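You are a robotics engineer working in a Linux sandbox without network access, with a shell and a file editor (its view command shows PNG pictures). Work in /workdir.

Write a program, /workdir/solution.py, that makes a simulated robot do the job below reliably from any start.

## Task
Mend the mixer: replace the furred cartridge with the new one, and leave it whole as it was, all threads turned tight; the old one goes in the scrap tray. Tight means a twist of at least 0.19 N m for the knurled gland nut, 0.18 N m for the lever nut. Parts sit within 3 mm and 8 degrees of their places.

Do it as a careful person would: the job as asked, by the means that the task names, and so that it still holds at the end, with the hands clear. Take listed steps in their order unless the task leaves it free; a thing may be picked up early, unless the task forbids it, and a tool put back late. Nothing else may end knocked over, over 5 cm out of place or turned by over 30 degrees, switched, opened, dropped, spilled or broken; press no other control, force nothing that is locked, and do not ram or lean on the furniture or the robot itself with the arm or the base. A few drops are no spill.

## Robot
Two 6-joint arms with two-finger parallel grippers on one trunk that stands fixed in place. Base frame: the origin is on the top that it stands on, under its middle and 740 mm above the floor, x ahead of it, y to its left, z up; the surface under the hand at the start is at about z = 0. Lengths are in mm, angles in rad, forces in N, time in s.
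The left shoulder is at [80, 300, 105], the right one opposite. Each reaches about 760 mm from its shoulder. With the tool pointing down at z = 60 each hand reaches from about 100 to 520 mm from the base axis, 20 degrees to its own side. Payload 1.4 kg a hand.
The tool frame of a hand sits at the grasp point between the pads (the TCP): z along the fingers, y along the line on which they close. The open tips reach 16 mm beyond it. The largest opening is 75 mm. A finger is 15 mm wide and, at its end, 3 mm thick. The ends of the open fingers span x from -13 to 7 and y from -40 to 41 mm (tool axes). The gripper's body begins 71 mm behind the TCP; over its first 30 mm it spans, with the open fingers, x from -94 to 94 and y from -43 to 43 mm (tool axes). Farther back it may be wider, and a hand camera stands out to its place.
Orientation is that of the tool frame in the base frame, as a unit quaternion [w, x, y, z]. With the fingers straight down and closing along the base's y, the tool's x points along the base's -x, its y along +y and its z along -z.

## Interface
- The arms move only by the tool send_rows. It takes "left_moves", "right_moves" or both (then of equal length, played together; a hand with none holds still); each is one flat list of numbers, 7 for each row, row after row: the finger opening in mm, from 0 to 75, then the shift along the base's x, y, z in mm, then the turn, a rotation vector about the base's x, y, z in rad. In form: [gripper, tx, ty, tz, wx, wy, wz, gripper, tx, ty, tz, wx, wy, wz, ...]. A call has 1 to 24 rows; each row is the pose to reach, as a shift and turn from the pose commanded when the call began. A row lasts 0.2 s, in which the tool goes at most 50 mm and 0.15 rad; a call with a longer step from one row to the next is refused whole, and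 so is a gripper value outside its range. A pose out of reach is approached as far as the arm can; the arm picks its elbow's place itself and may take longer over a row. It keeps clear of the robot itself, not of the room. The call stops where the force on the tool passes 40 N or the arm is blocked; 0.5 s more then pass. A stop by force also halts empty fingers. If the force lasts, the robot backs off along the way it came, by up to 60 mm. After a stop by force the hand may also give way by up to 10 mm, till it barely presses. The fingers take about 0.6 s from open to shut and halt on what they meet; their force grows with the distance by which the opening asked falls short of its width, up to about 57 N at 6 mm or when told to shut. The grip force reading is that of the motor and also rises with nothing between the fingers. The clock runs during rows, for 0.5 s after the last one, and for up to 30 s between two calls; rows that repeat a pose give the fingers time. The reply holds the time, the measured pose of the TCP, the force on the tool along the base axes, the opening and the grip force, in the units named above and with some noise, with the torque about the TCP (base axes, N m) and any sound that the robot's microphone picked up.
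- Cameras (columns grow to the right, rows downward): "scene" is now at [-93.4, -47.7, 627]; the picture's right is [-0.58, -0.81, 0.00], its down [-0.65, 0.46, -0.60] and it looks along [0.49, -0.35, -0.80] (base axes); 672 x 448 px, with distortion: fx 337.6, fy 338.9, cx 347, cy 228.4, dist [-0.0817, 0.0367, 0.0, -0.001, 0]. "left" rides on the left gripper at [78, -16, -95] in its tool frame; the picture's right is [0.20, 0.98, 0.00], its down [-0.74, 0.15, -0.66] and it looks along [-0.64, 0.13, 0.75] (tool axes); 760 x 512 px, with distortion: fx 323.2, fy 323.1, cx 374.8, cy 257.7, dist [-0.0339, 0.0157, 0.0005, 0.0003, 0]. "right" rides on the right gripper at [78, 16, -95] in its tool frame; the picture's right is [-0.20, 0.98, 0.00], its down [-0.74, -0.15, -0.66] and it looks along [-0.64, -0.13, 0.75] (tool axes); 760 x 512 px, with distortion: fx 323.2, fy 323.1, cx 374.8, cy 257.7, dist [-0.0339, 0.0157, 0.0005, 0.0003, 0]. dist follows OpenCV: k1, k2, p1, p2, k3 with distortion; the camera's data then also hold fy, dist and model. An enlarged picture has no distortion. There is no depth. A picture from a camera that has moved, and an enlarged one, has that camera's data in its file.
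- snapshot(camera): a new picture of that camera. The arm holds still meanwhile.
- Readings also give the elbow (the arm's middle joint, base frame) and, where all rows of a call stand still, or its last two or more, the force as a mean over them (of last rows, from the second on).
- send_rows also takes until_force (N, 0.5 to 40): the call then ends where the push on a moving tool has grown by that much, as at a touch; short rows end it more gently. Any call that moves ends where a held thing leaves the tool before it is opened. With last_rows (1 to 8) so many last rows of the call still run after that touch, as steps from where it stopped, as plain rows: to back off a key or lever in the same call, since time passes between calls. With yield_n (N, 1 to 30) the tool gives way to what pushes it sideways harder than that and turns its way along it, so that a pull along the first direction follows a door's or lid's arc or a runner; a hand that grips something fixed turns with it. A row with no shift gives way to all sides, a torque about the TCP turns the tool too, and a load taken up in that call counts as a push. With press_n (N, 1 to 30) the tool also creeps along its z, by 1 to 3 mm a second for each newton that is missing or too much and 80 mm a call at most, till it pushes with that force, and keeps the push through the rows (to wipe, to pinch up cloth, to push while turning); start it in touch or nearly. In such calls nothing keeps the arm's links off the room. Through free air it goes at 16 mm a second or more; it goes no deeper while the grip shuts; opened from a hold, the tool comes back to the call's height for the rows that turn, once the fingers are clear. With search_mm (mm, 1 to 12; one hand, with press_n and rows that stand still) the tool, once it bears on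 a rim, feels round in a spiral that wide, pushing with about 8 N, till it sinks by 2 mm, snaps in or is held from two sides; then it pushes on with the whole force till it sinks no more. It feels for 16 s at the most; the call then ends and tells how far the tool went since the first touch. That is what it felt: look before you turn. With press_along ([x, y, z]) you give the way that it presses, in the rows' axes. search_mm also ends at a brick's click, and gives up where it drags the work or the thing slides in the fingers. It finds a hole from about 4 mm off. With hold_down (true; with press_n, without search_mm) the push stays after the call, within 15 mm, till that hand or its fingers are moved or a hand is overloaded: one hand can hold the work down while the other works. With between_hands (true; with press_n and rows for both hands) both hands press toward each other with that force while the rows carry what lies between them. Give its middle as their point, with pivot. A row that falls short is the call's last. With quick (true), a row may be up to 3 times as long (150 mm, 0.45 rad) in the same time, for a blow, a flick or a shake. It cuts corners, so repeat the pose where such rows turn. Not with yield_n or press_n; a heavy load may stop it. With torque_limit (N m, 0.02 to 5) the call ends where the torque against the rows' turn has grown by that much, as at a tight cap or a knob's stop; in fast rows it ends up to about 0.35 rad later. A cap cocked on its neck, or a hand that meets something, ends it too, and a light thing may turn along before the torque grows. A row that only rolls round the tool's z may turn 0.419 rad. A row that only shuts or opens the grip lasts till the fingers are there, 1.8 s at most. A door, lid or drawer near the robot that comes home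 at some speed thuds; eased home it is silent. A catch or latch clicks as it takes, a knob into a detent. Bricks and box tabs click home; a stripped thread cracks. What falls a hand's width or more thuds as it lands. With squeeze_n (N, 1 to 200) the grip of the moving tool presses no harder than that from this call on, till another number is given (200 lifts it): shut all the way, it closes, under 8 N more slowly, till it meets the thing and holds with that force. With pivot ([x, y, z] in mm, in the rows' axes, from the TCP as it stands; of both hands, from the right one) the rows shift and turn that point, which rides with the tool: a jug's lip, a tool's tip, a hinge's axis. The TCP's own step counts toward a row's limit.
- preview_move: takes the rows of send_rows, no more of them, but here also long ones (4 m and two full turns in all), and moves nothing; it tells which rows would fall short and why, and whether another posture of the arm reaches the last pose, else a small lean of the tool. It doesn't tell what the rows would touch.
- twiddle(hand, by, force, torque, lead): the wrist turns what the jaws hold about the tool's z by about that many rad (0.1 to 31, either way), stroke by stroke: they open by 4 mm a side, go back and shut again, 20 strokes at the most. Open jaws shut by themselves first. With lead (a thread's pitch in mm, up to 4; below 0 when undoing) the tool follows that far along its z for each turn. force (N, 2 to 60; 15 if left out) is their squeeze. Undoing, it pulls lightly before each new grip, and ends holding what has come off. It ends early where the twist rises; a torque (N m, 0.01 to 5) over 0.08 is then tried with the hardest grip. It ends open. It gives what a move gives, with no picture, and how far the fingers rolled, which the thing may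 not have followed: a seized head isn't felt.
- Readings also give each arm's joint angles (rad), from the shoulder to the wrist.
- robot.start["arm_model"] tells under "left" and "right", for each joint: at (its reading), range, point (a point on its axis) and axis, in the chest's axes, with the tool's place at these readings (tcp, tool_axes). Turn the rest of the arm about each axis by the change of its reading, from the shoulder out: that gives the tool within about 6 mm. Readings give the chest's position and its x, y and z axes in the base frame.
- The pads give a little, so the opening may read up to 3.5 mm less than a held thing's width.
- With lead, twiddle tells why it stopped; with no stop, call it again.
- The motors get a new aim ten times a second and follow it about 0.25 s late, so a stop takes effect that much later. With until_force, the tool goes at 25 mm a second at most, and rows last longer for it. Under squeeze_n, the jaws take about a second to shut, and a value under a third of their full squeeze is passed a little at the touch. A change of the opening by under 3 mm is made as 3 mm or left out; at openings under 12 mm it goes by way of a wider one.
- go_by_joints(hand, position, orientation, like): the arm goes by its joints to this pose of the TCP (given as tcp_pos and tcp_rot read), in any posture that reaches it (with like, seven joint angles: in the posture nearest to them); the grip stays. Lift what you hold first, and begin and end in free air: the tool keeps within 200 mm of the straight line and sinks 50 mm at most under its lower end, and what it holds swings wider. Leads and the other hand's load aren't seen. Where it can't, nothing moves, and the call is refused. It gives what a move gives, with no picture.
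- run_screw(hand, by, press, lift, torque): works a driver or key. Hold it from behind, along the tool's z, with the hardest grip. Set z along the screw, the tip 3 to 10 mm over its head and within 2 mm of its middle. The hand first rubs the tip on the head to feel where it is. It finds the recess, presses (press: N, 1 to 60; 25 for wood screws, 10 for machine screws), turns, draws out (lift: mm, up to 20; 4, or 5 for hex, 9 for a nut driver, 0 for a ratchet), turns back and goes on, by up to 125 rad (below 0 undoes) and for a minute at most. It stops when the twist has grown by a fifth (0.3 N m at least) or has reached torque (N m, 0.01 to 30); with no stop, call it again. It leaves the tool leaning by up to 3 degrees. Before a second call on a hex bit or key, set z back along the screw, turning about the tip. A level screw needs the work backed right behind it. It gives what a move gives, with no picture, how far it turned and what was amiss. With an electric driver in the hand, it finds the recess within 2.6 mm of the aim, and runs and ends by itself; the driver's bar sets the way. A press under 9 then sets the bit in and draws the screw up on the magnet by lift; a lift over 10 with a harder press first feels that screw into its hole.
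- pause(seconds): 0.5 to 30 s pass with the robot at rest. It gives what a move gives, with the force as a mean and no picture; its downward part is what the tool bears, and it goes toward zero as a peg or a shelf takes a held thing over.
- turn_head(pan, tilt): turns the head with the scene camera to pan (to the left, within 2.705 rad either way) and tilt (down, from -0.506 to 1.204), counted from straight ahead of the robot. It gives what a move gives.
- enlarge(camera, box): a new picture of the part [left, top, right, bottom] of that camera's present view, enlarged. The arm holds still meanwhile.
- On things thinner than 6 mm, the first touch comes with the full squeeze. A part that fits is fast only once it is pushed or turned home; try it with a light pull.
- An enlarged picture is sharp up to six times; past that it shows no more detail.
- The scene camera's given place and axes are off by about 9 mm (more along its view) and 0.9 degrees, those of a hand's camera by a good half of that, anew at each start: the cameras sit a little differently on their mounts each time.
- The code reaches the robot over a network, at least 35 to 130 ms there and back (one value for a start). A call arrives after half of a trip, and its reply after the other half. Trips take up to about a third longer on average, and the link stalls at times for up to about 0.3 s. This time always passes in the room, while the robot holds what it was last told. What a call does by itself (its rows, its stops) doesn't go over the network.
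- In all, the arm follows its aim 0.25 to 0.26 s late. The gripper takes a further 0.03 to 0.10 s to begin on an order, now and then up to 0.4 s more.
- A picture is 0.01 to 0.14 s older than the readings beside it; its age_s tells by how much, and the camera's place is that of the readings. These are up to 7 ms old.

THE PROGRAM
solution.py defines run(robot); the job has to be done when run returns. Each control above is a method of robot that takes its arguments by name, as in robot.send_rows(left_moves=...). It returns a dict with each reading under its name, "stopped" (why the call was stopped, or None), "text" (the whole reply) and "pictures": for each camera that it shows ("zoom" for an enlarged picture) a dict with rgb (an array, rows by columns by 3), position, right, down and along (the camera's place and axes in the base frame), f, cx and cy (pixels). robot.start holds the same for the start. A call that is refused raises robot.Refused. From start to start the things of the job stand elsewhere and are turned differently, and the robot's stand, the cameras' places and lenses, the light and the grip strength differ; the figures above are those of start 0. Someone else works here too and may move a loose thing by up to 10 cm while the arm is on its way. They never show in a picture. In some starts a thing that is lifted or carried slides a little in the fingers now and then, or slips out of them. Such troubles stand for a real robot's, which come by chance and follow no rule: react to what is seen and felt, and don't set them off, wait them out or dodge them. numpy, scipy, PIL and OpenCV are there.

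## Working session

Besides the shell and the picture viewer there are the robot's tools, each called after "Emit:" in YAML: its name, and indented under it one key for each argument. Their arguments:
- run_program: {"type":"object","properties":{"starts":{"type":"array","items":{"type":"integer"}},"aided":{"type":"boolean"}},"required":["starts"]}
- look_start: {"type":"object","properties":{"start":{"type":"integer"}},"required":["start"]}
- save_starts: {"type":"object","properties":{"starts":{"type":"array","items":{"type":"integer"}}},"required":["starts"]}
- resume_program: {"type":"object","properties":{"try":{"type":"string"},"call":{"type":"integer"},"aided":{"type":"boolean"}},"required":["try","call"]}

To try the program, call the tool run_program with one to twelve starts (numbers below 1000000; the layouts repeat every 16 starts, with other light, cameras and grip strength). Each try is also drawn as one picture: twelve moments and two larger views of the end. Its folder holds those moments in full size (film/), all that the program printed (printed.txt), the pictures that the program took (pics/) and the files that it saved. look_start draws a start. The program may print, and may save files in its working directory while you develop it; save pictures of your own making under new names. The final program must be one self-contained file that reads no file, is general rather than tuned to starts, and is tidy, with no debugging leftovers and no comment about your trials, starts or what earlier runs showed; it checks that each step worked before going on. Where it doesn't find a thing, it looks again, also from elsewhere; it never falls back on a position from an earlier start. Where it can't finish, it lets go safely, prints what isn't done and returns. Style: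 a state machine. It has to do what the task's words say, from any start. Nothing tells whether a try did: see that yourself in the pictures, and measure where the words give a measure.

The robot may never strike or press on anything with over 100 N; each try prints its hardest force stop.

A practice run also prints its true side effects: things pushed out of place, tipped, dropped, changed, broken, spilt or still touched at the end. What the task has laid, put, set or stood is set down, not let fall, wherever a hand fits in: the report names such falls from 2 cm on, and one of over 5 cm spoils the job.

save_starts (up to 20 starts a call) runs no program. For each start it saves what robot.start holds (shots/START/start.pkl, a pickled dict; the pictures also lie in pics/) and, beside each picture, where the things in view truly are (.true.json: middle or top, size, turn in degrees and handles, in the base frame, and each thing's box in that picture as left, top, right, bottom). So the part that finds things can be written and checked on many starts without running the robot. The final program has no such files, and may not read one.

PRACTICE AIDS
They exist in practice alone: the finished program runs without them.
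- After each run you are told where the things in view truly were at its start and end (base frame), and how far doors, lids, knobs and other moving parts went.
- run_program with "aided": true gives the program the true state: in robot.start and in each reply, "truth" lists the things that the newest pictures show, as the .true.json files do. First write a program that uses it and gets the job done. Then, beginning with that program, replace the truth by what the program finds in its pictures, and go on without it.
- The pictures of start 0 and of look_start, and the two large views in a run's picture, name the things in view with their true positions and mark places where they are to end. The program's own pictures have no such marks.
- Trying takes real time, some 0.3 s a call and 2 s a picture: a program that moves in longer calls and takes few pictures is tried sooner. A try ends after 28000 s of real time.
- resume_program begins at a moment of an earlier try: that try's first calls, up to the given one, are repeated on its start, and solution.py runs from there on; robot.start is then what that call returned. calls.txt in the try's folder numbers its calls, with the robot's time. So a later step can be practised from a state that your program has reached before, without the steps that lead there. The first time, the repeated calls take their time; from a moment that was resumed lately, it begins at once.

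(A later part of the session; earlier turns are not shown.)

```bash
cd /workdir && cat src/b_vision.py
```

```text
# ---------------------------------------------------------------- pictures

class View:
    """A picture with its lens and the pose of its camera (axes: right, down, along)."""

    def __init__(self, picture, pose=None):
        if pose is None:
            u, _, v = np.linalg.svd(np.array([picture[k] for k in ('right', 'down', 'along')], float).T)
            pose = Pose(picture['position'], u @ v)
        self.pose = pose
        self.focal = vec(picture['f'], picture.get('fy', picture['f']))
        self.centre = vec(picture['cx'], picture['cy'])
        self.lens = np.array(picture.get('dist', np.zeros(5)), float)
        self.image = picture['rgb'].astype(np.float32)
        self.size = vec(*self.image.shape[1::-1])
        self.blind = np.zeros(self.image.shape[:2], np.uint8)

    def local_pixels(self, points):
        z = np.maximum(points[..., 2], 1.0)
        x, y = points[..., 0] / z, points[..., 1] / z
        r2 = np.minimum(x * x + y * y, 4.0)
        k1, k2, p1, p2, k3 = self.lens
        gain = 1 + r2 * (k1 + r2 * (k2 + r2 * k3))
        bent = [x * gain + 2 * p1 * x * y + p2 * (r2 + 2 * x * x), y * gain + p1 * (r2 + 2 * y * y) + 2 * p2 * x * y]
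        return np.stack(bent, -1) * self.focal + self.centre

    def pixels(self, points, pose=None):
        pose = pose or self.pose
        return self.local_pixels((np.asarray(points, float) - pose.p) @ pose.R)

    def rays(self, pixels):
        pixels = np.asarray(pixels, float)
        flat = (pixels - self.centre) / self.focal
        one = np.ones(flat.shape[:-1] + (1,))
        for _ in range(6):
            flat = flat - (self.local_pixels(100 * np.concatenate([flat, one], -1)) - pixels) / self.focal
        return unit(np.concatenate([flat, one], -1) @ self.pose.R.T)

    def on_level(self, pixels, z):
        rays = self.rays(pixels)
        return self.pose.p + rays * (z - self.pose.p[2]) / np.minimum(rays[..., 2:], -1e-3)

    def shows(self, pixels, margin=4):
        """Which pixels lie in the picture and are not covered."""
        inside = np.clip(pixels, margin, self.size - 1 - margin)
        return (inside == pixels).all(-1) & (self.blind[inside[..., 1].astype(int), inside[..., 0].astype(int)] == 0)

    def cover(self, points, margin):
        """Marks the outline of these points, widened by so many mm, as showing nothing of use."""
        hull = cv2.convexHull(np.clip(self.pixels(points), -8000, 8000).astype(np.int32))
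        cv2.fillConvexPoly(self.blind, hull, 1)
        cv2.polylines(self.blind, [hull], True, 1, int(2 * margin * self.pixels_per_mm(points.mean(0))) + 1)

    def colours(self, pixels, image=None):
        uv = np.asarray(pixels, np.float32)
        grid = uv.reshape(-1, uv.shape[-2], 2)
        found = cv2.remap(self.image if image is None else image, grid[..., 0], grid[..., 1], cv2.INTER_LINEAR,
                          borderMode=cv2.BORDER_REPLICATE)
        return found.reshape(uv.shape[:-1] + (3,))

    def pixels_per_mm(self, point):
        return self.focal[0] / max((point - self.pose.p) @ self.pose.R[:, 2], 20.0)

    def balance(self, gain):
        """Scale the colours so that the green mat has its usual tone; gain serves where too little mat shows."""
        pixels = np.stack(np.meshgrid(*(np.arange(4, n, 8) for n in self.size)), -1)
        near = np.linalg.norm((self.on_level(pixels, 0) - self.pose.p)[..., :2], axis=-1) < 450
        some = self.colours(pixels)[near]
        mat = some[(some[:, 1] > 1.1 * some[:, 0]) & (some[:, 1] > 1.02 * some[:, 2]) & (some[:, 1] > 60)]
        if len(mat) > 0.08 * near.size:
            gain = np.float32([126, 157, 134]) / np.median(mat[mat[:, 1] >= np.median(mat[:, 1])], 0)
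        self.image = self.image * gain
        return gain


def is_mat(c):
    return (c[..., 1] > 1.06 * c[..., 0]) & (c[..., 1] > 0.98 * c[..., 2]) & (c[..., 1] > 30)


def is_wood(c):
    r, g, b = c[..., 0], c[..., 1], c[..., 2]
    return (r > 1.04 * g) & (r < 1.55 * g) & (b < 0.86 * g) & (r > 40)


def is_grey(c):
    return (c[..., 2] > 0.78 * c[..., 1]) & (c[..., 0] < 1.2 * c[..., 1])


def is_red(c):
    r, g, b = c[..., 0], c[..., 1], c[..., 2]
    return (r > 1.7 * g) & (r > 1.7 * b) & (r > 50) & (b > 0.6 * g)


def is_blue(c):
    return (c[..., 2] > 1.25 * c[..., 1]) & (c[..., 2] > 1.5 * c[..., 0]) & (c[..., 2] > 45)


def is_orange(c):
    r, g, b = c[..., 0], c[..., 1], c[..., 2]
    return (r > 1.4 * g) & (r < 2.6 * g) & (b < 0.55 * g) & (r > 70)


def is_brass(c):
    return (c[..., 2] < 0.6 * c[..., 1]) & (c[..., 0] > 0.85 * c[..., 1]) & (c[..., 0] < 1.8 * c[..., 1])


def is_white(c):
    return (c.min(-1) > 110) & (np.ptp(c, axis=-1) < 0.18 * c.max(-1)) & (c[..., 0] > 0.94 * c[..., 1])


def is_not_white(c):
    return ~is_white(c)


def is_not_mat(c):
    return ~is_mat(c)


def is_dark(c):
    return (c.max(-1) < 100) & (np.ptp(c, axis=-1) < 26)


class Edge:
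    """A kind of edge: a score that falls across it by `least` or more, and a test of the colours on its two sides.

    A score with three channels may change either way.
    """

    def __init__(self, score, least, sides):
        self.score, self.least, self.sides = score, least, sides

    def find(self, view, pixels, normals, reach):
        """The offset of the best such edge along each normal, and whether there is one."""
        half = int(2 * (reach + 3))
        t = np.arange(-half, half + 1) * 0.5
        colours = view.colours(pixels[:, None] + normals[:, None] * t[None, :, None])
        fall = -6 * gaussian_filter1d(self.score(colours), 2, axis=1, order=1, mode='nearest')
        fall = np.linalg.norm(fall, axis=2) if fall.ndim == 3 else fall
        smooth = gaussian_filter1d(colours, 1.5, axis=1, mode='nearest')
        peak = (fall >= np.roll(fall, 1, 1)) & (fall > np.roll(fall, -1, 1)) & (fall > self.least)
        peak &= self.sides(np.roll(smooth, 5, 1), np.roll(smooth, -5, 1)) & (np.abs(t) <= reach)
        merit = np.where(peak, np.minimum(fall, 4 * self.least) * (1 - 0.6 * np.abs(t) / reach), 0)
        k, row = np.clip(merit.argmax(1), 1, len(t) - 2), np.arange(len(pixels))
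        a, b, c = fall[row, k - 1], fall[row, k], fall[row, k + 1]
        offset = t[k] + 0.25 * (a - c) / np.minimum(a - 2 * b + c, -1e-6)
        return offset, (merit[row, k] > 0) & view.shows(pixels + normals * offset[:, None])


WOOD_EDGE = Edge(lambda c: c[..., 0] - 0.8 * c[..., 1], 10, lambda a, b: is_wood(a) & is_mat(b))
SCREW_EDGE = Edge(lambda c: c[..., 2] - 0.6 * c[..., 0], 10, lambda a, b: is_grey(a) & (b[..., 2] < 0.86 * b[..., 1]))
RED_EDGE = Edge(lambda c: c[..., 0] - 1.3 * c[..., 1], 20, lambda a, b: is_red(a) & ~is_red(b) & ~is_dark(b))
BLUE_EDGE = Edge(lambda c: c[..., 2] - 0.7 * c[..., 0], 20, lambda a, b: is_blue(a) & ~is_blue(b) & ~is_dark(b))
ANY_EDGE = Edge(lambda c: c, 14, lambda a, b: True)
DARK_EDGE = Edge(lambda c: -c.max(-1), 25, lambda a, b: is_dark(a) & (b.max(-1) > a.max(-1) + 30))


def circle(radius, z, count=48, at=(0, 0)):
    a = np.arange(count) * 2 * np.pi / count
    return np.stack([at[0] + radius * np.cos(a), at[1] + radius * np.sin(a), np.full(count, float(z))], 1)


def drum(radius, z0, z1, count=48, at=(0, 0)):
    return np.vstack([circle(radius, z0, count, at), circle(radius, z1, count, at)])


def block(xs, ys, zs):
    return np.array([[x, y, z] for x in xs for y in ys for z in zs], float)


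def edge_normals(project, points, along):
    d = project(points + 0.05 * unit(along)) - project(points - 0.05 * unit(along))
    return unit(np.stack([d[:, 1], -d[:, 0]], 1))


class Solid:
    """A convex solid whose outline shows as a kind of edge; gap is the spacing of the probes in mm."""

    def __init__(self, corners, edge, gap=1.5):
        self.corners, self.edge, self.gap = corners, edge, gap

    def probes(self, project):
        hull = cv2.convexHull(project(self.corners).astype(np.float32), returnPoints=False).ravel()
        start, step = self.corners[hull], self.corners[np.roll(hull, -1)] - self.corners[hull]
        length = np.maximum(np.linalg.norm(step, axis=1), 1e-6)
        ends = np.cumsum(length)
        s = np.arange(self.gap / 2, ends[-1], self.gap)
        k = np.searchsorted(ends, s)
        points = start[k] + step[k] * (1 - (ends[k] - s) / length[k])[:, None]
        return points, edge_normals(project, points, step[k])


class Lines:
    """Points on fixed edges, with the directions in which these run."""

    def __init__(self, points, along, edge):
        self.points, self.along, self.edge = points, along, edge

    def probes(self, project):
        return self.points, edge_normals(project, self.points, self.along)


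class Fit:
    """Moves the parameters x of project(x, points) until the shapes lie on their edges in the view.

    spread is the covariance of x beforehand; reaches are the search widths in mm, coarse to fine.
    Afterwards `weight` is the information that the picture gave, and `share` the part of each outline found.
    """

    def __init__(self, view, project, shapes, spread, reaches, scale, start=None):
        prior = np.linalg.inv(spread)
        self.x = np.zeros(len(prior)) if start is None else start
        for reach in reaches:
            reach = max(reach * scale, 2.0)
            points, normals, seen, owner, counts = self.measure(view, project, shapes, reach)
            noise = max(reach / 5, 0.15 * scale, 0.4)
            for _ in range(5):
                miss, slope = jacobian(lambda x: ((project(x, points) - seen) * normals).sum(1), self.x)
                weights = 1 / (1 + (miss / noise) ** 2) ** 2 / (3 * noise) ** 2
                self.weight = slope.T @ (slope * weights[:, None])
                self.x = self.x - np.linalg.solve(self.weight + prior, slope.T @ (weights * miss) + prior @ self.x)
        good = np.abs(miss) < 1.5 * noise
        self.count = np.bincount(owner[good], minlength=len(shapes))
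        self.share, self.shown = self.count / np.maximum(counts, 1), counts
        self.spread = np.linalg.inv(self.weight + prior)
        self.seen, self.miss = seen, miss / scale

    def measure(self, view, project, shapes, reach):
        found, counts = [], []
        for i, shape in enumerate(shapes):
            points, normals = shape.probes(lambda p: project(self.x, p))
            pixels = project(self.x, points)
            offset, ok = shape.edge.find(view, pixels, normals, reach)
            found.append((points[ok], normals[ok], (pixels + normals * offset[:, None])[ok], np.full(ok.sum(), i)))
            counts.append(view.shows(pixels).sum())
        return [np.concatenate(column) for column in zip(*found)] + [np.array(counts)]


# ---------------------------------------------------------------- the fingers and the mixer's board

def nominal_mount(hand):
    """The pose of a hand's camera in its tool frame, as built."""
    s = -SIDE[hand]
    along = unit(vec(-0.6431, -0.1332 * s, 0.7541))
    right = unit(np.cross(along, UP))
    return Pose([77.8, 16.1 * s, -95.1], np.array([right, np.cross(along, right), along]).T)


FINGER_CORNERS = np.array([[5.1, 0.04, 15.4], [5.75, 2.71, 16.2], [5.9, 7.58, -11.7], [6.1, 23.55, -50.4],
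                           [-5.2, 0.07, 15.6], [-37.1, 1.44, -19.55], [-17.9, 0.1, 1.6]])
FINGER_LINES = [(1, 2, 0.15, 0.9, 14, 1), (2, 3, 0.1, 0.75, 20, 1), (0, 1, 0.3, 0.7, 3, 1),
                (0, 4, 0.3, 0.8, 6, -1), (4, 6, 0.15, 0.9, 10, -1), (6, 5, 0.1, 1.0, 10, -1)]


def finger_outline(opening):
    shapes = []
    for side in (1, -1):
        corners = FINGER_CORNERS * [1, side, 1] + [0, side * opening / 2, 0]
        for i, j, first, last, count, sense in FINGER_LINES:
            t = np.linspace(first, last, count)[:, None]
            along = np.tile((corners[j] - corners[i]) * side * sense, (count, 1))
            shapes.append(Lines(corners[i] * (1 - t) + corners[j] * t, along, DARK_EDGE))
    return shapes


def finger_corners(opening):
    corners = np.vstack([FINGER_CORNERS, block((6, -45), (0, 23), (-50,))]) + [0, opening / 2, 0]
    return corners, corners * [1, -1, 1]


BOARD_CORNERS = block((-60.2, 60.2), (-95.2, 95.2), (0, 10))
BOARD_SHAPES = [Solid(BOARD_CORNERS, WOOD_EDGE, 3.0)]
BOARD_SHAPES += [Solid(circle(3.7, 11.5, 24, (x, y)), SCREW_EDGE, 1.0) for x in (-50, 50) for y in (-85, 85)]
BOARD_SHAPES += [Solid(drum(10.2, 62.3 * s, 78.2 * s, 32)[:, [0, 2, 1]] + 21 * UP, edge, 2.5)
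                 for s, edge in ((1, RED_EDGE), (-1, BLUE_EDGE))]
```

```bash
cd /workdir && cat src/c_things.py
```

```text
# ---------------------------------------------------------------- things and how they are found

def segment(a, b, gap):
    """Points along a line, and its direction at each."""
    count = max(int(np.linalg.norm(b - a) / gap), 1)
    return a + (b - a) * (np.arange(count)[:, None] + 0.5) / count, np.tile(b - a, (count, 1))


def outside(gaps):
    """The signed distance to a solid, from the distances to its pairs of faces."""
    return np.linalg.norm(np.maximum(gaps, 0), axis=-1) + np.minimum(gaps.max(-1), 0)


class Drum:
    """An upright cylinder, perhaps with a bevelled rim and a bore."""

    def __init__(self, radius, low, high, bevel=0.0, bore=0.0):
        self.radius, self.low, self.high, self.bevel, self.bore = radius, low, high, bevel, bore
        self.corners = drum(radius, low, high, 12)
        self.ball = vec(0, 0, (low + high) / 2, np.hypot(radius, (high - low) / 2))

    def distance(self, p):
        r, z = np.hypot(p[..., 0], p[..., 1]), p[..., 2]
        side = np.maximum(r - self.radius, self.bore - r) if self.bore else r - self.radius
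        d = outside(np.stack([side, np.maximum(self.low - z, z - self.high)], -1))
        return np.maximum(d, (r - self.radius + z - self.high + self.bevel) / np.sqrt(2))

    def wires(self, eye, gap):
        rims = [(self.radius, self.low), (self.radius, self.high - self.bevel)]
        rims += [(self.radius - self.bevel, self.high)] * (self.bevel > 1.2)
        rims += [(self.bore, self.high)] * (self.bore > 0) + [(self.bore, self.low)] * (self.bore > self.high - self.low)
        for radius, z in rims:
            points = circle(radius, z, int(2 * np.pi * radius / gap) + 1)
            yield points, np.cross(UP, points)
        aside = np.arccos(self.radius / max(np.hypot(*eye[:2]), self.radius))
        for angle in (aside, -aside) * int(aside > 0):
            foot = turn_z(np.arctan2(eye[1], eye[0]) + angle)[:, 0] * self.radius
            yield segment(foot + UP * self.low, foot + UP * (self.high - self.bevel), gap)


class Box:
    def __init__(self, xs, ys, zs):
        self.corners = block(xs, ys, zs)
        self.middle, self.half = self.corners.mean(0), np.ptp(self.corners, axis=0) / 2
        self.ball = np.r_[self.middle, np.linalg.norm(self.half)]

    def distance(self, p):
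        return outside(np.abs(p - self.middle) - self.half)

    def wires(self, eye, gap):
        for i in range(8):
            for bit in (1, 2, 4):
                if not i & bit:
                    yield segment(self.corners[i], self.corners[i | bit], gap)


class Easel:
    """A sheet that stands on its lower edge, along y, and leans back toward x."""

    def __init__(self, lean, width, height):
        self.lean, self.width, self.height = lean, width, height
        self.corners = self.face((-1, 1), (0, 1))

    def face(self, across, up):
        """Points on the sheet; both arguments are shares, from -1 to 1 and from 0 to 1."""
        return np.array([[self.lean * u, self.width * a, self.height * u] for a in across for u in up], float)

    def distance(self, p):
        front = p @ unit(vec(-self.height, 0, self.lean))
        return outside(np.stack([front, p[..., 0] - self.lean, np.abs(p[..., 1]) - self.width], -1))


class Thing:
    """A thing made of solids. marks are pairs of a colour test and points that should show that colour;
    it looks the same when turned by `period` (0 for a round thing)."""

    def __init__(self, name, solids, marks=(), period=0.0):
        self.name, self.solids, self.marks, self.period = name, solids, marks, period
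        self.corners = np.vstack([solid.corners for solid in solids])
        self.pose = None

    def distance(self, points, pose=None):
        local = (pose or self.pose).inverse()(points)
        return np.min([solid.distance(local) for solid in self.solids], axis=0)

    def outline(self, view, pose, others=(), gap=1.2):
        """The edges that the view should show of the thing at this pose."""
        eye = view.pose.p
        wires = [wire for solid in self.solids for wire in solid.wires(pose.inverse()(eye), gap)]
        points, along = (np.vstack(column) for column in zip(*wires))
        world = pose(points)
        sight = world[:, None] + unit(eye - world)[:, None] * np.geomspace(0.8, 110, 22)[:, None]
        clear = self.distance(sight, pose).min(1) > -0.12
        for other in others:
            clear &= other.distance(sight).min(1) > -0.12
        return Lines(points[clear], along[clear], ANY_EDGE)

    def yaws(self, step):
        return np.arange(0, self.period - 1e-6, step) if self.period else np.zeros(1)

    def scan(self, views, middle, radius, step=3.0, rest=Pose(), yaws=None, count=4):
        """The best places on the table by colour alone, as pairs of a score (-1 to 1) and a pose."""
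        extent = np.linalg.norm(rest(self.corners)[:, :2], axis=1).max()
        pad = int((extent + 40) / step)
        ticks = step * np.arange(-int(radius / step) - pad, int(radius / step) + pad + 1)
        grid = np.stack(np.meshgrid(ticks + middle[0], ticks + middle[1], 0.0, indexing='ij'), -1)[:, :, 0]
        size, maps = len(ticks) - 2 * pad, {}

        def votes(test, z):
            if (test, z) not in maps:
                total = weight = np.zeros(grid.shape[:2], np.float32)
                for view in views:
                    pixels = view.pixels(grid + UP * z)
                    shown = view.shows(pixels)
                    total, weight = total + shown * (2 * test(view.colours(pixels)) - 1), weight + shown
                maps[test, z] = (total / np.maximum(weight, 1)).astype(np.float32)
            return maps[test, z]

        yaws = self.yaws(1.2 * step / extent) if yaws is None else yaws
        best, best_yaw = np.full((size, size), -2.0, np.float32), np.zeros((size, size))
        for yaw in yaws:
            shares = np.zeros((len(self.marks), size, size), np.float32)
            for share, (test, points) in zip(shares, self.marks):
                for x, y, z in rest(points) @ turn_z(yaw).T:
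                    i, j = pad + round(x / step), pad + round(y / step)
                    share += votes(test, round(z))[i:i + size, j:j + size] / len(points)
            score = 0.7 * shares.mean(0) + 0.3 * shares.min(0)
            best_yaw[score > best] = yaw
            best = np.maximum(best, score)
        grid, found = grid[pad:-pad, pad:-pad], []
        best = cv2.GaussianBlur(best, (0, 0), 0.7)
        for _ in range(count):
            k = np.unravel_index(best.argmax(), best.shape)
            found.append((best[k], Pose(grid[k], turn_z(best_yaw[k])) @ rest))
            best[np.linalg.norm(grid - grid[k], axis=2) < 0.6 * extent] = -2
        return found

    def sweep(self, view, poses, shifts, others=(), blur=0.7):
        """The one of these poses, moved by one of these shifts, whose edges fit the view best."""
        scale = view.pixels_per_mm(poses[0].p)
        image = cv2.GaussianBlur(view.image, (0, 0), max(blur * scale, 0.8))
        reach, found = max(blur * scale, 1.0), []
        for pose in poses:
            points, normals = self.outline(view, pose, others, 3 * blur).probes(lambda p: view.pixels(pose(p)))
            if not len(points):
                return poses[0]
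            pixels = view.pixels(pose(points) + shifts[:, None])
            across, along = (np.linalg.norm(view.colours(pixels + reach * n, image) - view.colours(pixels - reach * n, image), axis=2)
                             for n in (normals, normals[:, ::-1] * [1, -1]))
            merit = (view.shows(pixels) * (across - along) / (np.maximum(across, along) + 20)).mean(1)
            found.append((merit.max(), pose.moved(shifts[merit.argmax()])))
        return max(found, key=lambda pair: pair[0])[1]

    def sight(self, view, pose, spread, reaches, others=()):
        """Fits the thing's edges to the view, from a pose whose shift and turn have this covariance."""
        x, scale = np.zeros(6), view.pixels_per_mm(pose.p)
        for some in (reaches[:-1], reaches[-1:]):
            outline = self.outline(view, pose.moved(x), others)
            if len(outline.points) < 10:
                return Sighting(pose, 0.0, 0)
            fit = Fit(view, lambda x, p: view.pixels(pose.moved(x)(p)), [outline], spread, some, scale, x)
            x = fit.x
        return Sighting(pose.moved(x), fit.share[0] * min(fit.shown[0] / 40, 1), self.colour_share(view, pose.moved(x)))

    def colour_share(self, view, pose):
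        """The share of its first marks that show their colour."""
        test, points = self.marks[0]
        pixels = view.pixels(pose(points))
        shown = view.shows(pixels)
        return test(view.colours(pixels))[shown].mean() if shown.any() else 1.0


class Sighting:
    """A pose fitted to a picture, with the shares of the edges and of the colours that bear it out."""

    def __init__(self, pose, edges, colours):
        self.pose, self.edges, self.colours = pose, edges, colours
        self.sure = edges > 0.45 and colours > 0.3


class Part(Thing):
    """A part of the mixer. Its origin is the middle of its underside, which sits at the height `seat`.

    The fingertips take it at the height `hold`, where it is `width` wide. On its way to the seat it passes
    narrow places at the heights `gates` above the seat. A nut has a thread of `pitch` mm.
    """

    def __init__(self, name, solids, marks, seat, hold, width, weight, gates, period=0.0, pitch=0.0, squeeze=30):
        super().__init__(name, solids, marks, period)
        self.seat, self.hold, self.width, self.weight = seat, hold, width, weight
        self.gates, self.pitch, self.squeeze = gates, pitch, squeeze
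        self.height, self.opening = self.corners[:, 2].max(), min(width + 20, 75)


def cartridge(name, colour):
    solids = [Drum(17.4, 0, 40, 0.5), Box((-1.5, 1.5), (-20, 20), (9, 22)), Drum(12, 40, 60, 0.5),
              Box((-5, 5), (-5, 5), (60, 78)), Drum(2.8, 78, 89, 0.8)]
    marks = [(is_white, circle(10, 54, 8)), (colour, np.vstack([circle(15, 37, 8), circle(8, 24, 4)])), (is_mat, circle(32, 50, 6))]
    return Part(name, solids, marks, 34, 48, 24, 0.6, (22, 13), period=np.pi, squeeze=45)


def ring(name, colour, radius, height, seat):
    marks = [(colour, circle((radius + 13.3) / 2, height - 1, 12)), (is_mat, circle(radius + 7, height, 8))]
    return Part(name, [Drum(radius, 0, height, bore=13.3)], marks, seat, 6, 2 * radius, 0.1, (94 - seat,), squeeze=20)


def mixer_parts():
    """The parts from the top down, and then the new cartridge."""
    lever_solids = [Box((-15, 15), (-15, 15), (0, 16)), Box((-72, -15), (-8, 8), (3, 17)), Box((-3.5, 3.5), (-3.5, 3.5), (15.9, 16))]
    lever_marks = [(is_not_mat, np.vstack([block((-10, 10), (-10, 10), (16,)), block((-66, -54, -42, -30), (-4, 4), (16,))])),
                   (is_mat, np.vstack([block((-60, -40), (-22, 22), (16,)), block((-86, 28), (0,), (16,))]))]
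    return [
        Part('lever nut', [Drum(12.9, 0, 16, 3.2)], [(is_dark, circle(8, 12, 8)), (is_mat, circle(27, 8, 8))],
             116, 7.5, 25.5, 0.1, (7,), pitch=1.0, squeeze=45),
        Part('lever', lever_solids, lever_marks, 100, 6.5, 30, 0.6, (23, 14), period=2 * np.pi, squeeze=60),
        Part('chrome sleeve', [Drum(28.4, 0, 58, 3.0, 8.5)], [(is_not_mat, circle(18, 58, 12)), (is_mat, circle(38, 58, 8))],
             40, 38, 56.8, 0.8, (45, 18), squeeze=40),
        ring('red ring', is_red, 17.0, 9, 85),
        Part('gland nut', [Drum(25, 0, 37, 1.5, 13)], [(is_brass, circle(19, 37, 12)), (is_mat, circle(36, 37, 8))],
             48, 20, 50, 1.0, (12,), pitch=1.5, squeeze=45),
        ring('white ring', is_white, 17.5, 8, 74),
        cartridge('furred cartridge', is_not_mat),
        cartridge('new cartridge', is_blue)]


def mixer_body():
    solids = [Box((-60, 60), (-95, 95), (0, 10)), Box((-11, 11), (-78, 78), (10, 32)), Drum(25, 10, 38), Drum(21, 38, 56, bore=18.3)]
    marks = [(is_wood, block((-52, -34, 34, 52), (-86, -66, -44, 44, 66, 86), (10,))),
             (is_mat, np.vstack([block((-70, 70), (-85, -55, 55, 85), (5,)), block((-45, 0, 45), (-105, 105), (5,))]))]
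    return Thing('mixer', solids, marks, np.pi)


def scrap_tray():
    rim = np.vstack([block((-52, 52), (-52, -20, 20, 52), (18,)), block((-20, 20), (-52, 52), (18,))])
    round_it = np.vstack([block((-75, 75), (-45, 0, 45), (14,)), block((-45, 0, 45), (-75, 75), (14,))])
    return Thing('scrap tray', [Box((-60, 60), (-60, 60), (0, 25))], [(is_red, rim), (is_mat, round_it)], np.pi / 2)


def bottle():
    return Thing('bottle', [Drum(33, 0, 104)], [(is_orange, drum(16, 12, 80, 6))])


def leaflet():
    sheet, along, levels = Easel(139, 210, 265), np.linspace(-0.95, 0.95, 9), (0.1, 0.3, 0.5, 0.7, 0.9)
    inside = np.vstack([sheet.face(along, (0.05, 0.3, 0.87)), sheet.face((-0.95, 0.95), levels)])
    marks = [(is_white, inside), (is_mat, sheet.face(along, (-0.05, 1.06))), (is_not_white, sheet.face((-1.07, 1.07), levels))]
    return Thing('leaflet', [sheet, Box((0, 193), (-210, 210), (0, 4))], marks, 2 * np.pi)
```

```bash
cd /workdir && cat src/d_arm.py src/e_room.py
```

```text
# ---------------------------------------------------------------- the arms

class Trouble(Exception):
    """A step did not work."""


class Link:
    """The robot, with its refusals turned into Trouble."""

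    def __init__(self, robot):
        self.robot, self.start = robot, robot.start

    def call(self, name, **arguments):
        try:
            return getattr(self.robot, name)(**arguments)
        except self.robot.Refused as refusal:
            raise Trouble(f'{name} was refused: {refusal}')


class Eye:
    """One camera: takes pictures, whole or enlarged, and balances their colours."""

    def __init__(self, link, name):
        self.link, self.name = link, name
        self.first = View(link.start['pictures'][name])
        self.gain = self.first.balance(np.ones(3, np.float32))

    def take(self, pose=None, points=None, margin=12.0, most=4.0):
        """A picture from the camera at this pose, enlarged up to `most` times around the points if given."""
        picture, whole = None, self.first.size
        if points is not None:
            pixels = np.clip(self.first.pixels(points, pose), 0, whole)
            size = whole * max(((np.ptp(pixels, axis=0) + 2 * margin) / whole).max(), 1 / most)
            if size[0] < 0.8 * whole[0]:
                corner = np.clip((pixels.min(0) + pixels.max(0) - size) / 2, 0, whole - size)
                box = np.r_[corner, corner + size].round().tolist()
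                picture = self.link.call('enlarge', camera=self.name, box=box)['pictures']['zoom']
        view = View(picture or self.link.call('snapshot', camera=self.name)['pictures'][self.name])
        self.gain = view.balance(self.gain)
        return view


class Arm:
    """One arm. It learns from its camera where the hand truly is, and leads its joints through their friction.

    `error` holds the six joints' offsets, the shift of the arm's foot, the camera's shift and turn on its
    mount, and the six joints' present play; `spread` is its covariance. `aim` is what the motors were last told.
    """

    PLAY = vec(3.0, 1.5, 1.5, 2.5, 2.5, 2.5) * 1e-3
    FRICTION = vec(6, 14, 16, 10, 13, 11) * 1e-3
    TOLERANCE = vec(1.0, 1.2, 1.4, 1.8, 2.0, 4.0) * 1e-3
    STIFFNESS = vec(80, 80, 80, 5, 5, 5)
    LAG_ROWS = vec(0, 0, 0, 1.1, 1.1, 1.1)

    def __init__(self, link, hand):
        self.link, self.hand = link, hand
        self.eye = Eye(link, hand)
        self.read(link.start)
        self.told_mount = forward(hand, self.q).inverse() @ self.eye.first.pose
        self.error = np.zeros(21)
        self.spread = np.diag(np.r_[[0.03] * 6, 12, 12, 1.5, [6] * 3, [0.006] * 3, self.PLAY] ** 2)
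        self.breakaway = np.array([self.FRICTION, self.FRICTION]) * 1.2
        self.aim, self.seen_at, self.sense = self.q, self.q, np.zeros(6)
        self.opening, self.burden = 75.0, 0.0

    # Where the hand is.

    def read(self, reply):
        got = {name: np.array(reply[f'{self.hand}_{name}'], float)
               for name in ('joint angles', 'tcp_pos', 'tcp_rot', 'force', 'wrist_torque', 'gripper_width')}
        self.q = got['joint angles'][[0, 1, 3, 4, 5, 6]]
        self.refine(Pose(got['tcp_pos'], from_quaternion(got['tcp_rot'])), 0.5, 0.01)
        self.force, self.torque, self.width = got['force'], got['wrist_torque'], float(got['gripper_width'])

    def refine(self, tool, share, most):
        solved = inverse(self.hand, tool)
        if solved is not None and np.abs(solved - self.q).max() < most:
            self.q = self.q + share * (solved - self.q)

    def pose(self, q=None, error=None):
        """Where the tool truly is."""
        e = self.error if error is None else error
        return forward(self.hand, (self.q if q is None else q) + e[:6] + e[15:]).moved(e[6:9])

    def pinch(self):
        return self.pose()(PINCH)

    def mount(self, error=None):
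        return nominal_mount(self.hand).moved((self.error if error is None else error)[9:15])

    def camera(self, error=None):
        return self.pose(None, error) @ self.mount(error)

    def balls(self, q=None, opening=None):
        found = balls(self.hand, (self.q if q is None else q) + self.error[:6], self.width if opening is None else opening)
        return found + np.r_[self.error[6:9], 0]

    def solve(self, pose):
        q = inverse(self.hand, pose.moved(-self.error[6:9]))
        return None if q is None else q - self.error[:6] - self.error[15:]

    def reach(self, pose):
        q = self.solve(pose)
        if joint_room(q) < 0.01:
            raise Trouble('a pose is out of reach')
        return q

    def azimuth(self, point):
        way = point - arm_base(self.hand)
        return np.arctan2(way[1], way[0])

    # What its camera teaches.

    def look(self, points=None, **how):
        """A picture with the camera's true pose, and with the fingers blanked out."""
        view = self.eye.take(self.camera(), points, **how)
        self.refine(view.pose @ self.told_mount.inverse(), 1.0, 0.1)
        view.pose = self.camera()
        for corners in finger_corners(self.width):
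            view.cover(self.pose()(corners), 0.8)
        return view

    def learn(self, measure, target, weight, floor):
        """Kalman update from a measured pose; measure(error) predicts it, and weight is its information."""
        noise = np.linalg.inv(weight + np.diag([1e-4] * 3 + [1.0] * 3)) + np.diag(np.repeat(floor, 3) ** 2)
        error = self.error
        for _ in range(3):
            miss, slope = jacobian(lambda e: measure(e).minus(target), error)
            gain = self.spread @ slope.T @ np.linalg.inv(slope @ self.spread @ slope.T + noise)
            error = self.error - gain @ (miss - slope @ (error - self.error))
        keep = np.eye(21) - gain @ slope
        self.error, self.spread = error, keep @ self.spread @ keep.T + gain @ noise @ gain.T

    def see_fingers(self):
        """Finds how the camera sits on its mount from the outline of the open fingers."""
        view, mount = self.eye.take(), self.mount()
        fit = Fit(view, lambda x, p: view.pixels(p, mount.moved(x)), finger_outline(self.width), self.spread[9:15, 9:15],
                  (12, 8, 4, 2, 1, 0.6), 2.6)
        if fit.share.mean() < 0.6:
            return False
        self.learn(self.mount, mount.moved(fit.x), 4 * fit.weight, (0.15, 0.001))
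        return True

    def loosen_play(self):
        """A joint that has moved may have taken up its play anew."""
        fresh = np.clip(np.abs(self.q - self.seen_at) / 0.01, 0.3, 1)
        keep = np.r_[np.ones(15), np.sqrt(1 - fresh ** 2)]
        self.error = self.error * keep
        self.spread = self.spread * np.outer(keep, keep) + np.diag(np.r_[np.zeros(15), fresh * self.PLAY] ** 2)
        self.seen_at = self.q

    def see_board(self, view, board, seems=None):
        """Corrects the hand's place, and the view's, from the board in it. It may be known where the board seems to be."""
        self.loosen_play()
        camera = self.camera()
        slope = jacobian(lambda e: self.camera(e).minus(camera), self.error)[1]
        spread = slope @ self.spread @ slope.T + np.diag([0.3] * 3 + [0.001] * 3) ** 2
        scale, x = view.pixels_per_mm(board.p), None

        def project(x, points):
            return view.pixels(board(points), camera.moved(x))

        if seems:
            x = (board @ seems.inverse() @ camera).minus(camera)
            x = Fit(view, project, BOARD_SHAPES[:1] + BOARD_SHAPES[5:], spread, (20, 12, 8, 5), scale, x).x
        fit = Fit(view, project, BOARD_SHAPES, spread, (4, 2.5, 1.5, 1), scale, x)
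        if fit.count.sum() < 40:
            return False
        alone = np.linalg.solve(fit.weight + 1e-3 * np.linalg.inv(spread), np.linalg.solve(fit.spread, fit.x))
        self.learn(self.camera, camera.moved(alone), fit.weight, (0.05, 0.0003))
        view.pose = self.camera()
        return True

    # How it moves.

    def flex(self, q, push=0.0, twist=0.0):
        """How far the aim must lie beyond q to bear the burden, to push upward (N) and to twist about the vertical (N m)."""
        if not (push or twist or self.burden):
            return self.bias()
        here = self.pose(q) @ Pose(PINCH)
        slope = jacobian(lambda x: (self.pose(x) @ Pose(PINCH)).minus(here), q, 1e-6)[1]
        return self.bias() + (slope[2] * (push + self.burden) / 1000 + slope[5] * twist) / self.STIFFNESS

    def bias(self):
        """The middle of each joint's dead band."""
        return (self.breakaway[1] - self.breakaway[0]) / 2

    def send(self, aims, quick=False, **options):
        """Sends joint aims as rows, with more between them where a step would be too long."""
        rows, last = [], self.aim
        for aim in np.clip(aims, JOINT_MIN + 0.006, JOINT_MAX - 0.006):
            gap = forward(self.hand, aim).minus(forward(self.hand, last))
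            count = int(max(np.linalg.norm(gap[:3]) / 46, np.linalg.norm(gap[3:]) / 0.14) / (3 if quick else 1)) + 1
            rows += [last + (aim - last) * (i + 1) / count for i in range(count)]
            last = aim
        for i in range(0, len(rows), 24):
            start, some = forward(self.hand, self.aim), rows[i:i + 24]
            moves = np.concatenate([np.r_[self.opening, forward(self.hand, q).minus(start)] for q in some]).tolist()
            reply = self.link.call('send_rows', **{f'{self.hand}_moves': moves}, **options, **({'quick': True} if quick else {}))
            self.read(reply)
            self.aim = some[-1]
            if reply['stopped']:
                self.aim, self.sense = self.q, np.zeros(6)
                raise Trouble(reply['stopped'])
            if 'out of reach' in reply['text']:
                self.resume_aim()
                raise Trouble('the arm fell short of a pose')

    def resume_aim(self):
        """Makes the commanded pose known again after the robot has chosen it itself."""
        q, pose = self.q, forward(self.hand, self.q)
        self.aim, self.sense = q, np.zeros(6)
        self.read(self.link.call('go_by_joints', hand=self.hand, position=pose.p.tolist(), orientation=to_quaternion(pose.R)))

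    def follow(self, path, stride=30.0, swing=0.1, push=0.0, twist=0.0):
        """Leads the joints along a path in eased stretches, each aimed ahead by its friction and its lag.

        A row goes at most `stride` mm and `swing` rad."""
        path = np.array([self.q, *path])
        poses = [forward(self.hand, q) for q in path]
        gaps = np.array([b.minus(a) for a, b in zip(poses, poses[1:])])
        costs = np.max([np.linalg.norm(gaps[:, :3], axis=1) / stride, np.linalg.norm(gaps[:, 3:], axis=1) / swing,
                        np.abs(np.diff(path, axis=0)).max(1) / swing], axis=0)
        marks = np.r_[0, np.cumsum(costs + 1e-9)]
        stretches = int(marks[-1] / 19) + 1
        count = int(marks[-1] / stretches + 2.5)
        ease = np.minimum(np.minimum(np.arange(count) + 1, count - np.arange(count)), 3)
        for stretch in range(stretches):
            along = (stretch + np.r_[0, np.cumsum(ease) / ease.sum(), 1]) * marks[-1] / stretches
            qs, aims = np.stack([np.interp(along, marks, column) for column in path.T], 1), []
            for before, q, after in zip(qs, qs[1:], [*qs[2:], qs[-1]]):
                self.sense = np.where(np.abs(q - before) > 2e-4, np.sign(q - before), self.sense)
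                aims.append(q + self.flex(q, push, twist) + self.sense * self.FRICTION + self.LAG_ROWS * (after - before) / 2)
            self.send(aims, quick=swing > 0.12)

    def slide(self, goal, stride=12.0, start=None, **how):
        """Moves the tool along a straight line."""
        start = start or self.pose()
        way = goal.minus(start)
        count = int(max(np.linalg.norm(way[:3]) / 10, np.linalg.norm(way[3:]) / 0.1)) + 1
        self.follow([self.reach(start.moved(way * (i + 1) / count)) for i in range(count)], stride, **how)

    def settle(self, goal, within=0.5, lean=0.008, rounds=6):
        """Pulses the joints toward a pose until the pinch is within so many mm of its place."""
        target = self.reach(goal)
        for _ in range(rounds):
            if np.linalg.norm(self.pinch() - goal(PINCH)) < within and np.linalg.norm(self.pose().minus(goal)[3:]) < lean:
                return True
            miss, flex = target - self.q, self.flex(target)
            off = np.abs(miss) > self.TOLERANCE * min(within / 0.5, 2)
            off[np.argmax(np.abs(miss) / self.TOLERANCE)] = True
            side, joint = (miss > 0).astype(int), np.arange(6)
            pulse = self.q + flex + np.where(off, np.sign(miss) * self.breakaway[side, joint] + miss * 1.1 - self.bias(), 0)
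            self.send([pulse, pulse, target + flex])
            self.sense = np.zeros(6)
            short = (target - self.q) * np.sign(miss)
            self.breakaway[side, joint] += np.where(off, np.clip(0.6 * short, -0.004, 0.004), 0)
            self.breakaway = np.clip(self.breakaway, -0.5 * self.FRICTION, 3 * self.FRICTION)
        return False

    def bear(self, push=0.0, twist=0.0, rows=2):
        """Stays where it is and pushes upward and twists so hard; with neither it comes to rest without strain."""
        self.sense = np.zeros(6)
        self.send([self.q + self.flex(self.q, push, twist)] * rows)

    def grip(self, opening, squeeze=None):
        self.opening = float(min(opening, 75))
        self.send([self.aim], **({'squeeze_n': squeeze} if squeeze else {}))
        return self.width


# ---------------------------------------------------------------- keeping clear

class Balls:
    def __init__(self, rows):
        self.rows, self.corners = rows, rows[:, :3]

    def distance(self, p):
        return (np.linalg.norm(p[..., None, :] - self.corners, axis=-1) - self.rows[:, 3]).min(-1)


def fixture(name, solid, at=(0, 0, 0)):
    thing = Thing(name, [solid])
    thing.pose = Pose(at)
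    return thing


class Room:
    """What stands on the table, and ways for an arm between it."""

    MARGIN = 18.0

    def __init__(self):
        self.table = fixture('table', Box((-2000, 2000), (-2000, 2000), (-100, -8)))
        self.things = [self.table, fixture('post', Drum(50, 0, 700))]
        self.things += [fixture('foot', Drum(60, 0, 130), arm_base(hand)) for hand in SIDE]

    def standing(self, but=()):
        return [thing for thing in self.things if thing.pose and thing not in but]

    def gaps(self, arm, qs, opening, load=None, but=()):
        """The room between each thing and each ball of the arm and its load, at each of these joint angles."""
        rows = np.array([arm.balls(q, opening) for q in qs])
        if load:
            part, grip = load
            own = np.array([solid.ball for solid in part.solids])
            rows = np.concatenate([rows, [np.c_[(arm.pose(q) @ grip)(own[:, :3]), own[:, 3]] for q in qs]], axis=1)
        rows = np.delete(rows, SHOULDER_BALLS, axis=1)
        return np.array([thing.distance(rows[..., :3]) - rows[..., 3] for thing in self.standing(but)])

    def clearance(self, arm, tools, opening, but=(), room=0.05):
        """The least gap at these poses of the tool; far below 0 if one is out of reach."""
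        qs = [arm.solve(tool) for tool in tools]
        if min(joint_room(q) for q in qs) < room:
            return -1000.0
        return self.gaps(arm, qs, opening, None, [self.table, *but]).min()

    @staticmethod
    def lifts(arm, q):
        """Poses above this one, leaning back as far as the arm needs to get there."""
        tool = arm.pose(q)
        across = turn_z(arm.azimuth(tool.p))[:, 1]
        for rise in (30, 70, 120, 180):
            leaning = (arm.solve(tool.swung(-lean * across, tool(PINCH)).raised(rise)) for lean in np.arange(0, 0.7, 0.1))
            yield from [lifted for lifted in leaning if joint_room(lifted) > 0.03][:1]

    def route(self, arm, goal, opening, load=None):
        """The shortest way of straight stretches to these joint angles that keeps its distance."""
        nodes = [arm.q, goal, *self.lifts(arm, arm.q), *self.lifts(arm, goal)]
        for share in np.linspace(-0.25, 1.25, 7):
            between = arm.q + share * (goal - arm.q)
            yaw = -SIDE[arm.hand] * between[0]
            for out, height, pitch in ((235, 190, -0.25), (330, 200, -0.3), (250, 260, -0.5)):
                nodes.append(arm.solve(hand_at(arm_base(arm.hand) + turn_z(yaw) @ vec(out, 0, height), yaw, pitch)))
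        nodes[2:] = [q for q in nodes[2:] if joint_room(q) > 0.03]
        spots = np.array([np.r_[forward(arm.hand, q).p, 80 * q] for q in nodes])
        lengths = np.linalg.norm(spots[:, None] - spots, axis=2)
        ends = self.gaps(arm, nodes[:2], opening, load).min(1, keepdims=True)
        for slack in (1.5, 6.0, 14.0):
            least, reached, queue = np.minimum(ends, self.MARGIN) - slack, set(), [(0.0, 0.0, [0])]
            while queue:
                _, cost, way = heapq.heappop(queue)
                if way[-1] in reached:
                    continue
                if len(way) > 1:
                    stretch = np.linspace(nodes[way[-2]], nodes[way[-1]], int(lengths[way[-2], way[-1]] / 14) + 3)
                    if (self.gaps(arm, stretch, opening, load) < least).any():
                        continue
                if way[-1] == 1:
                    return [nodes[i] for i in way[1:]]
                reached.add(way[-1])
                for i in set(range(len(nodes))) - reached:
                    total = cost + lengths[way[-1], i] + 20
                    heapq.heappush(queue, (total + lengths[i, 1], total, way + [i]))
        raise Trouble('there is no free way for the arm')
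```

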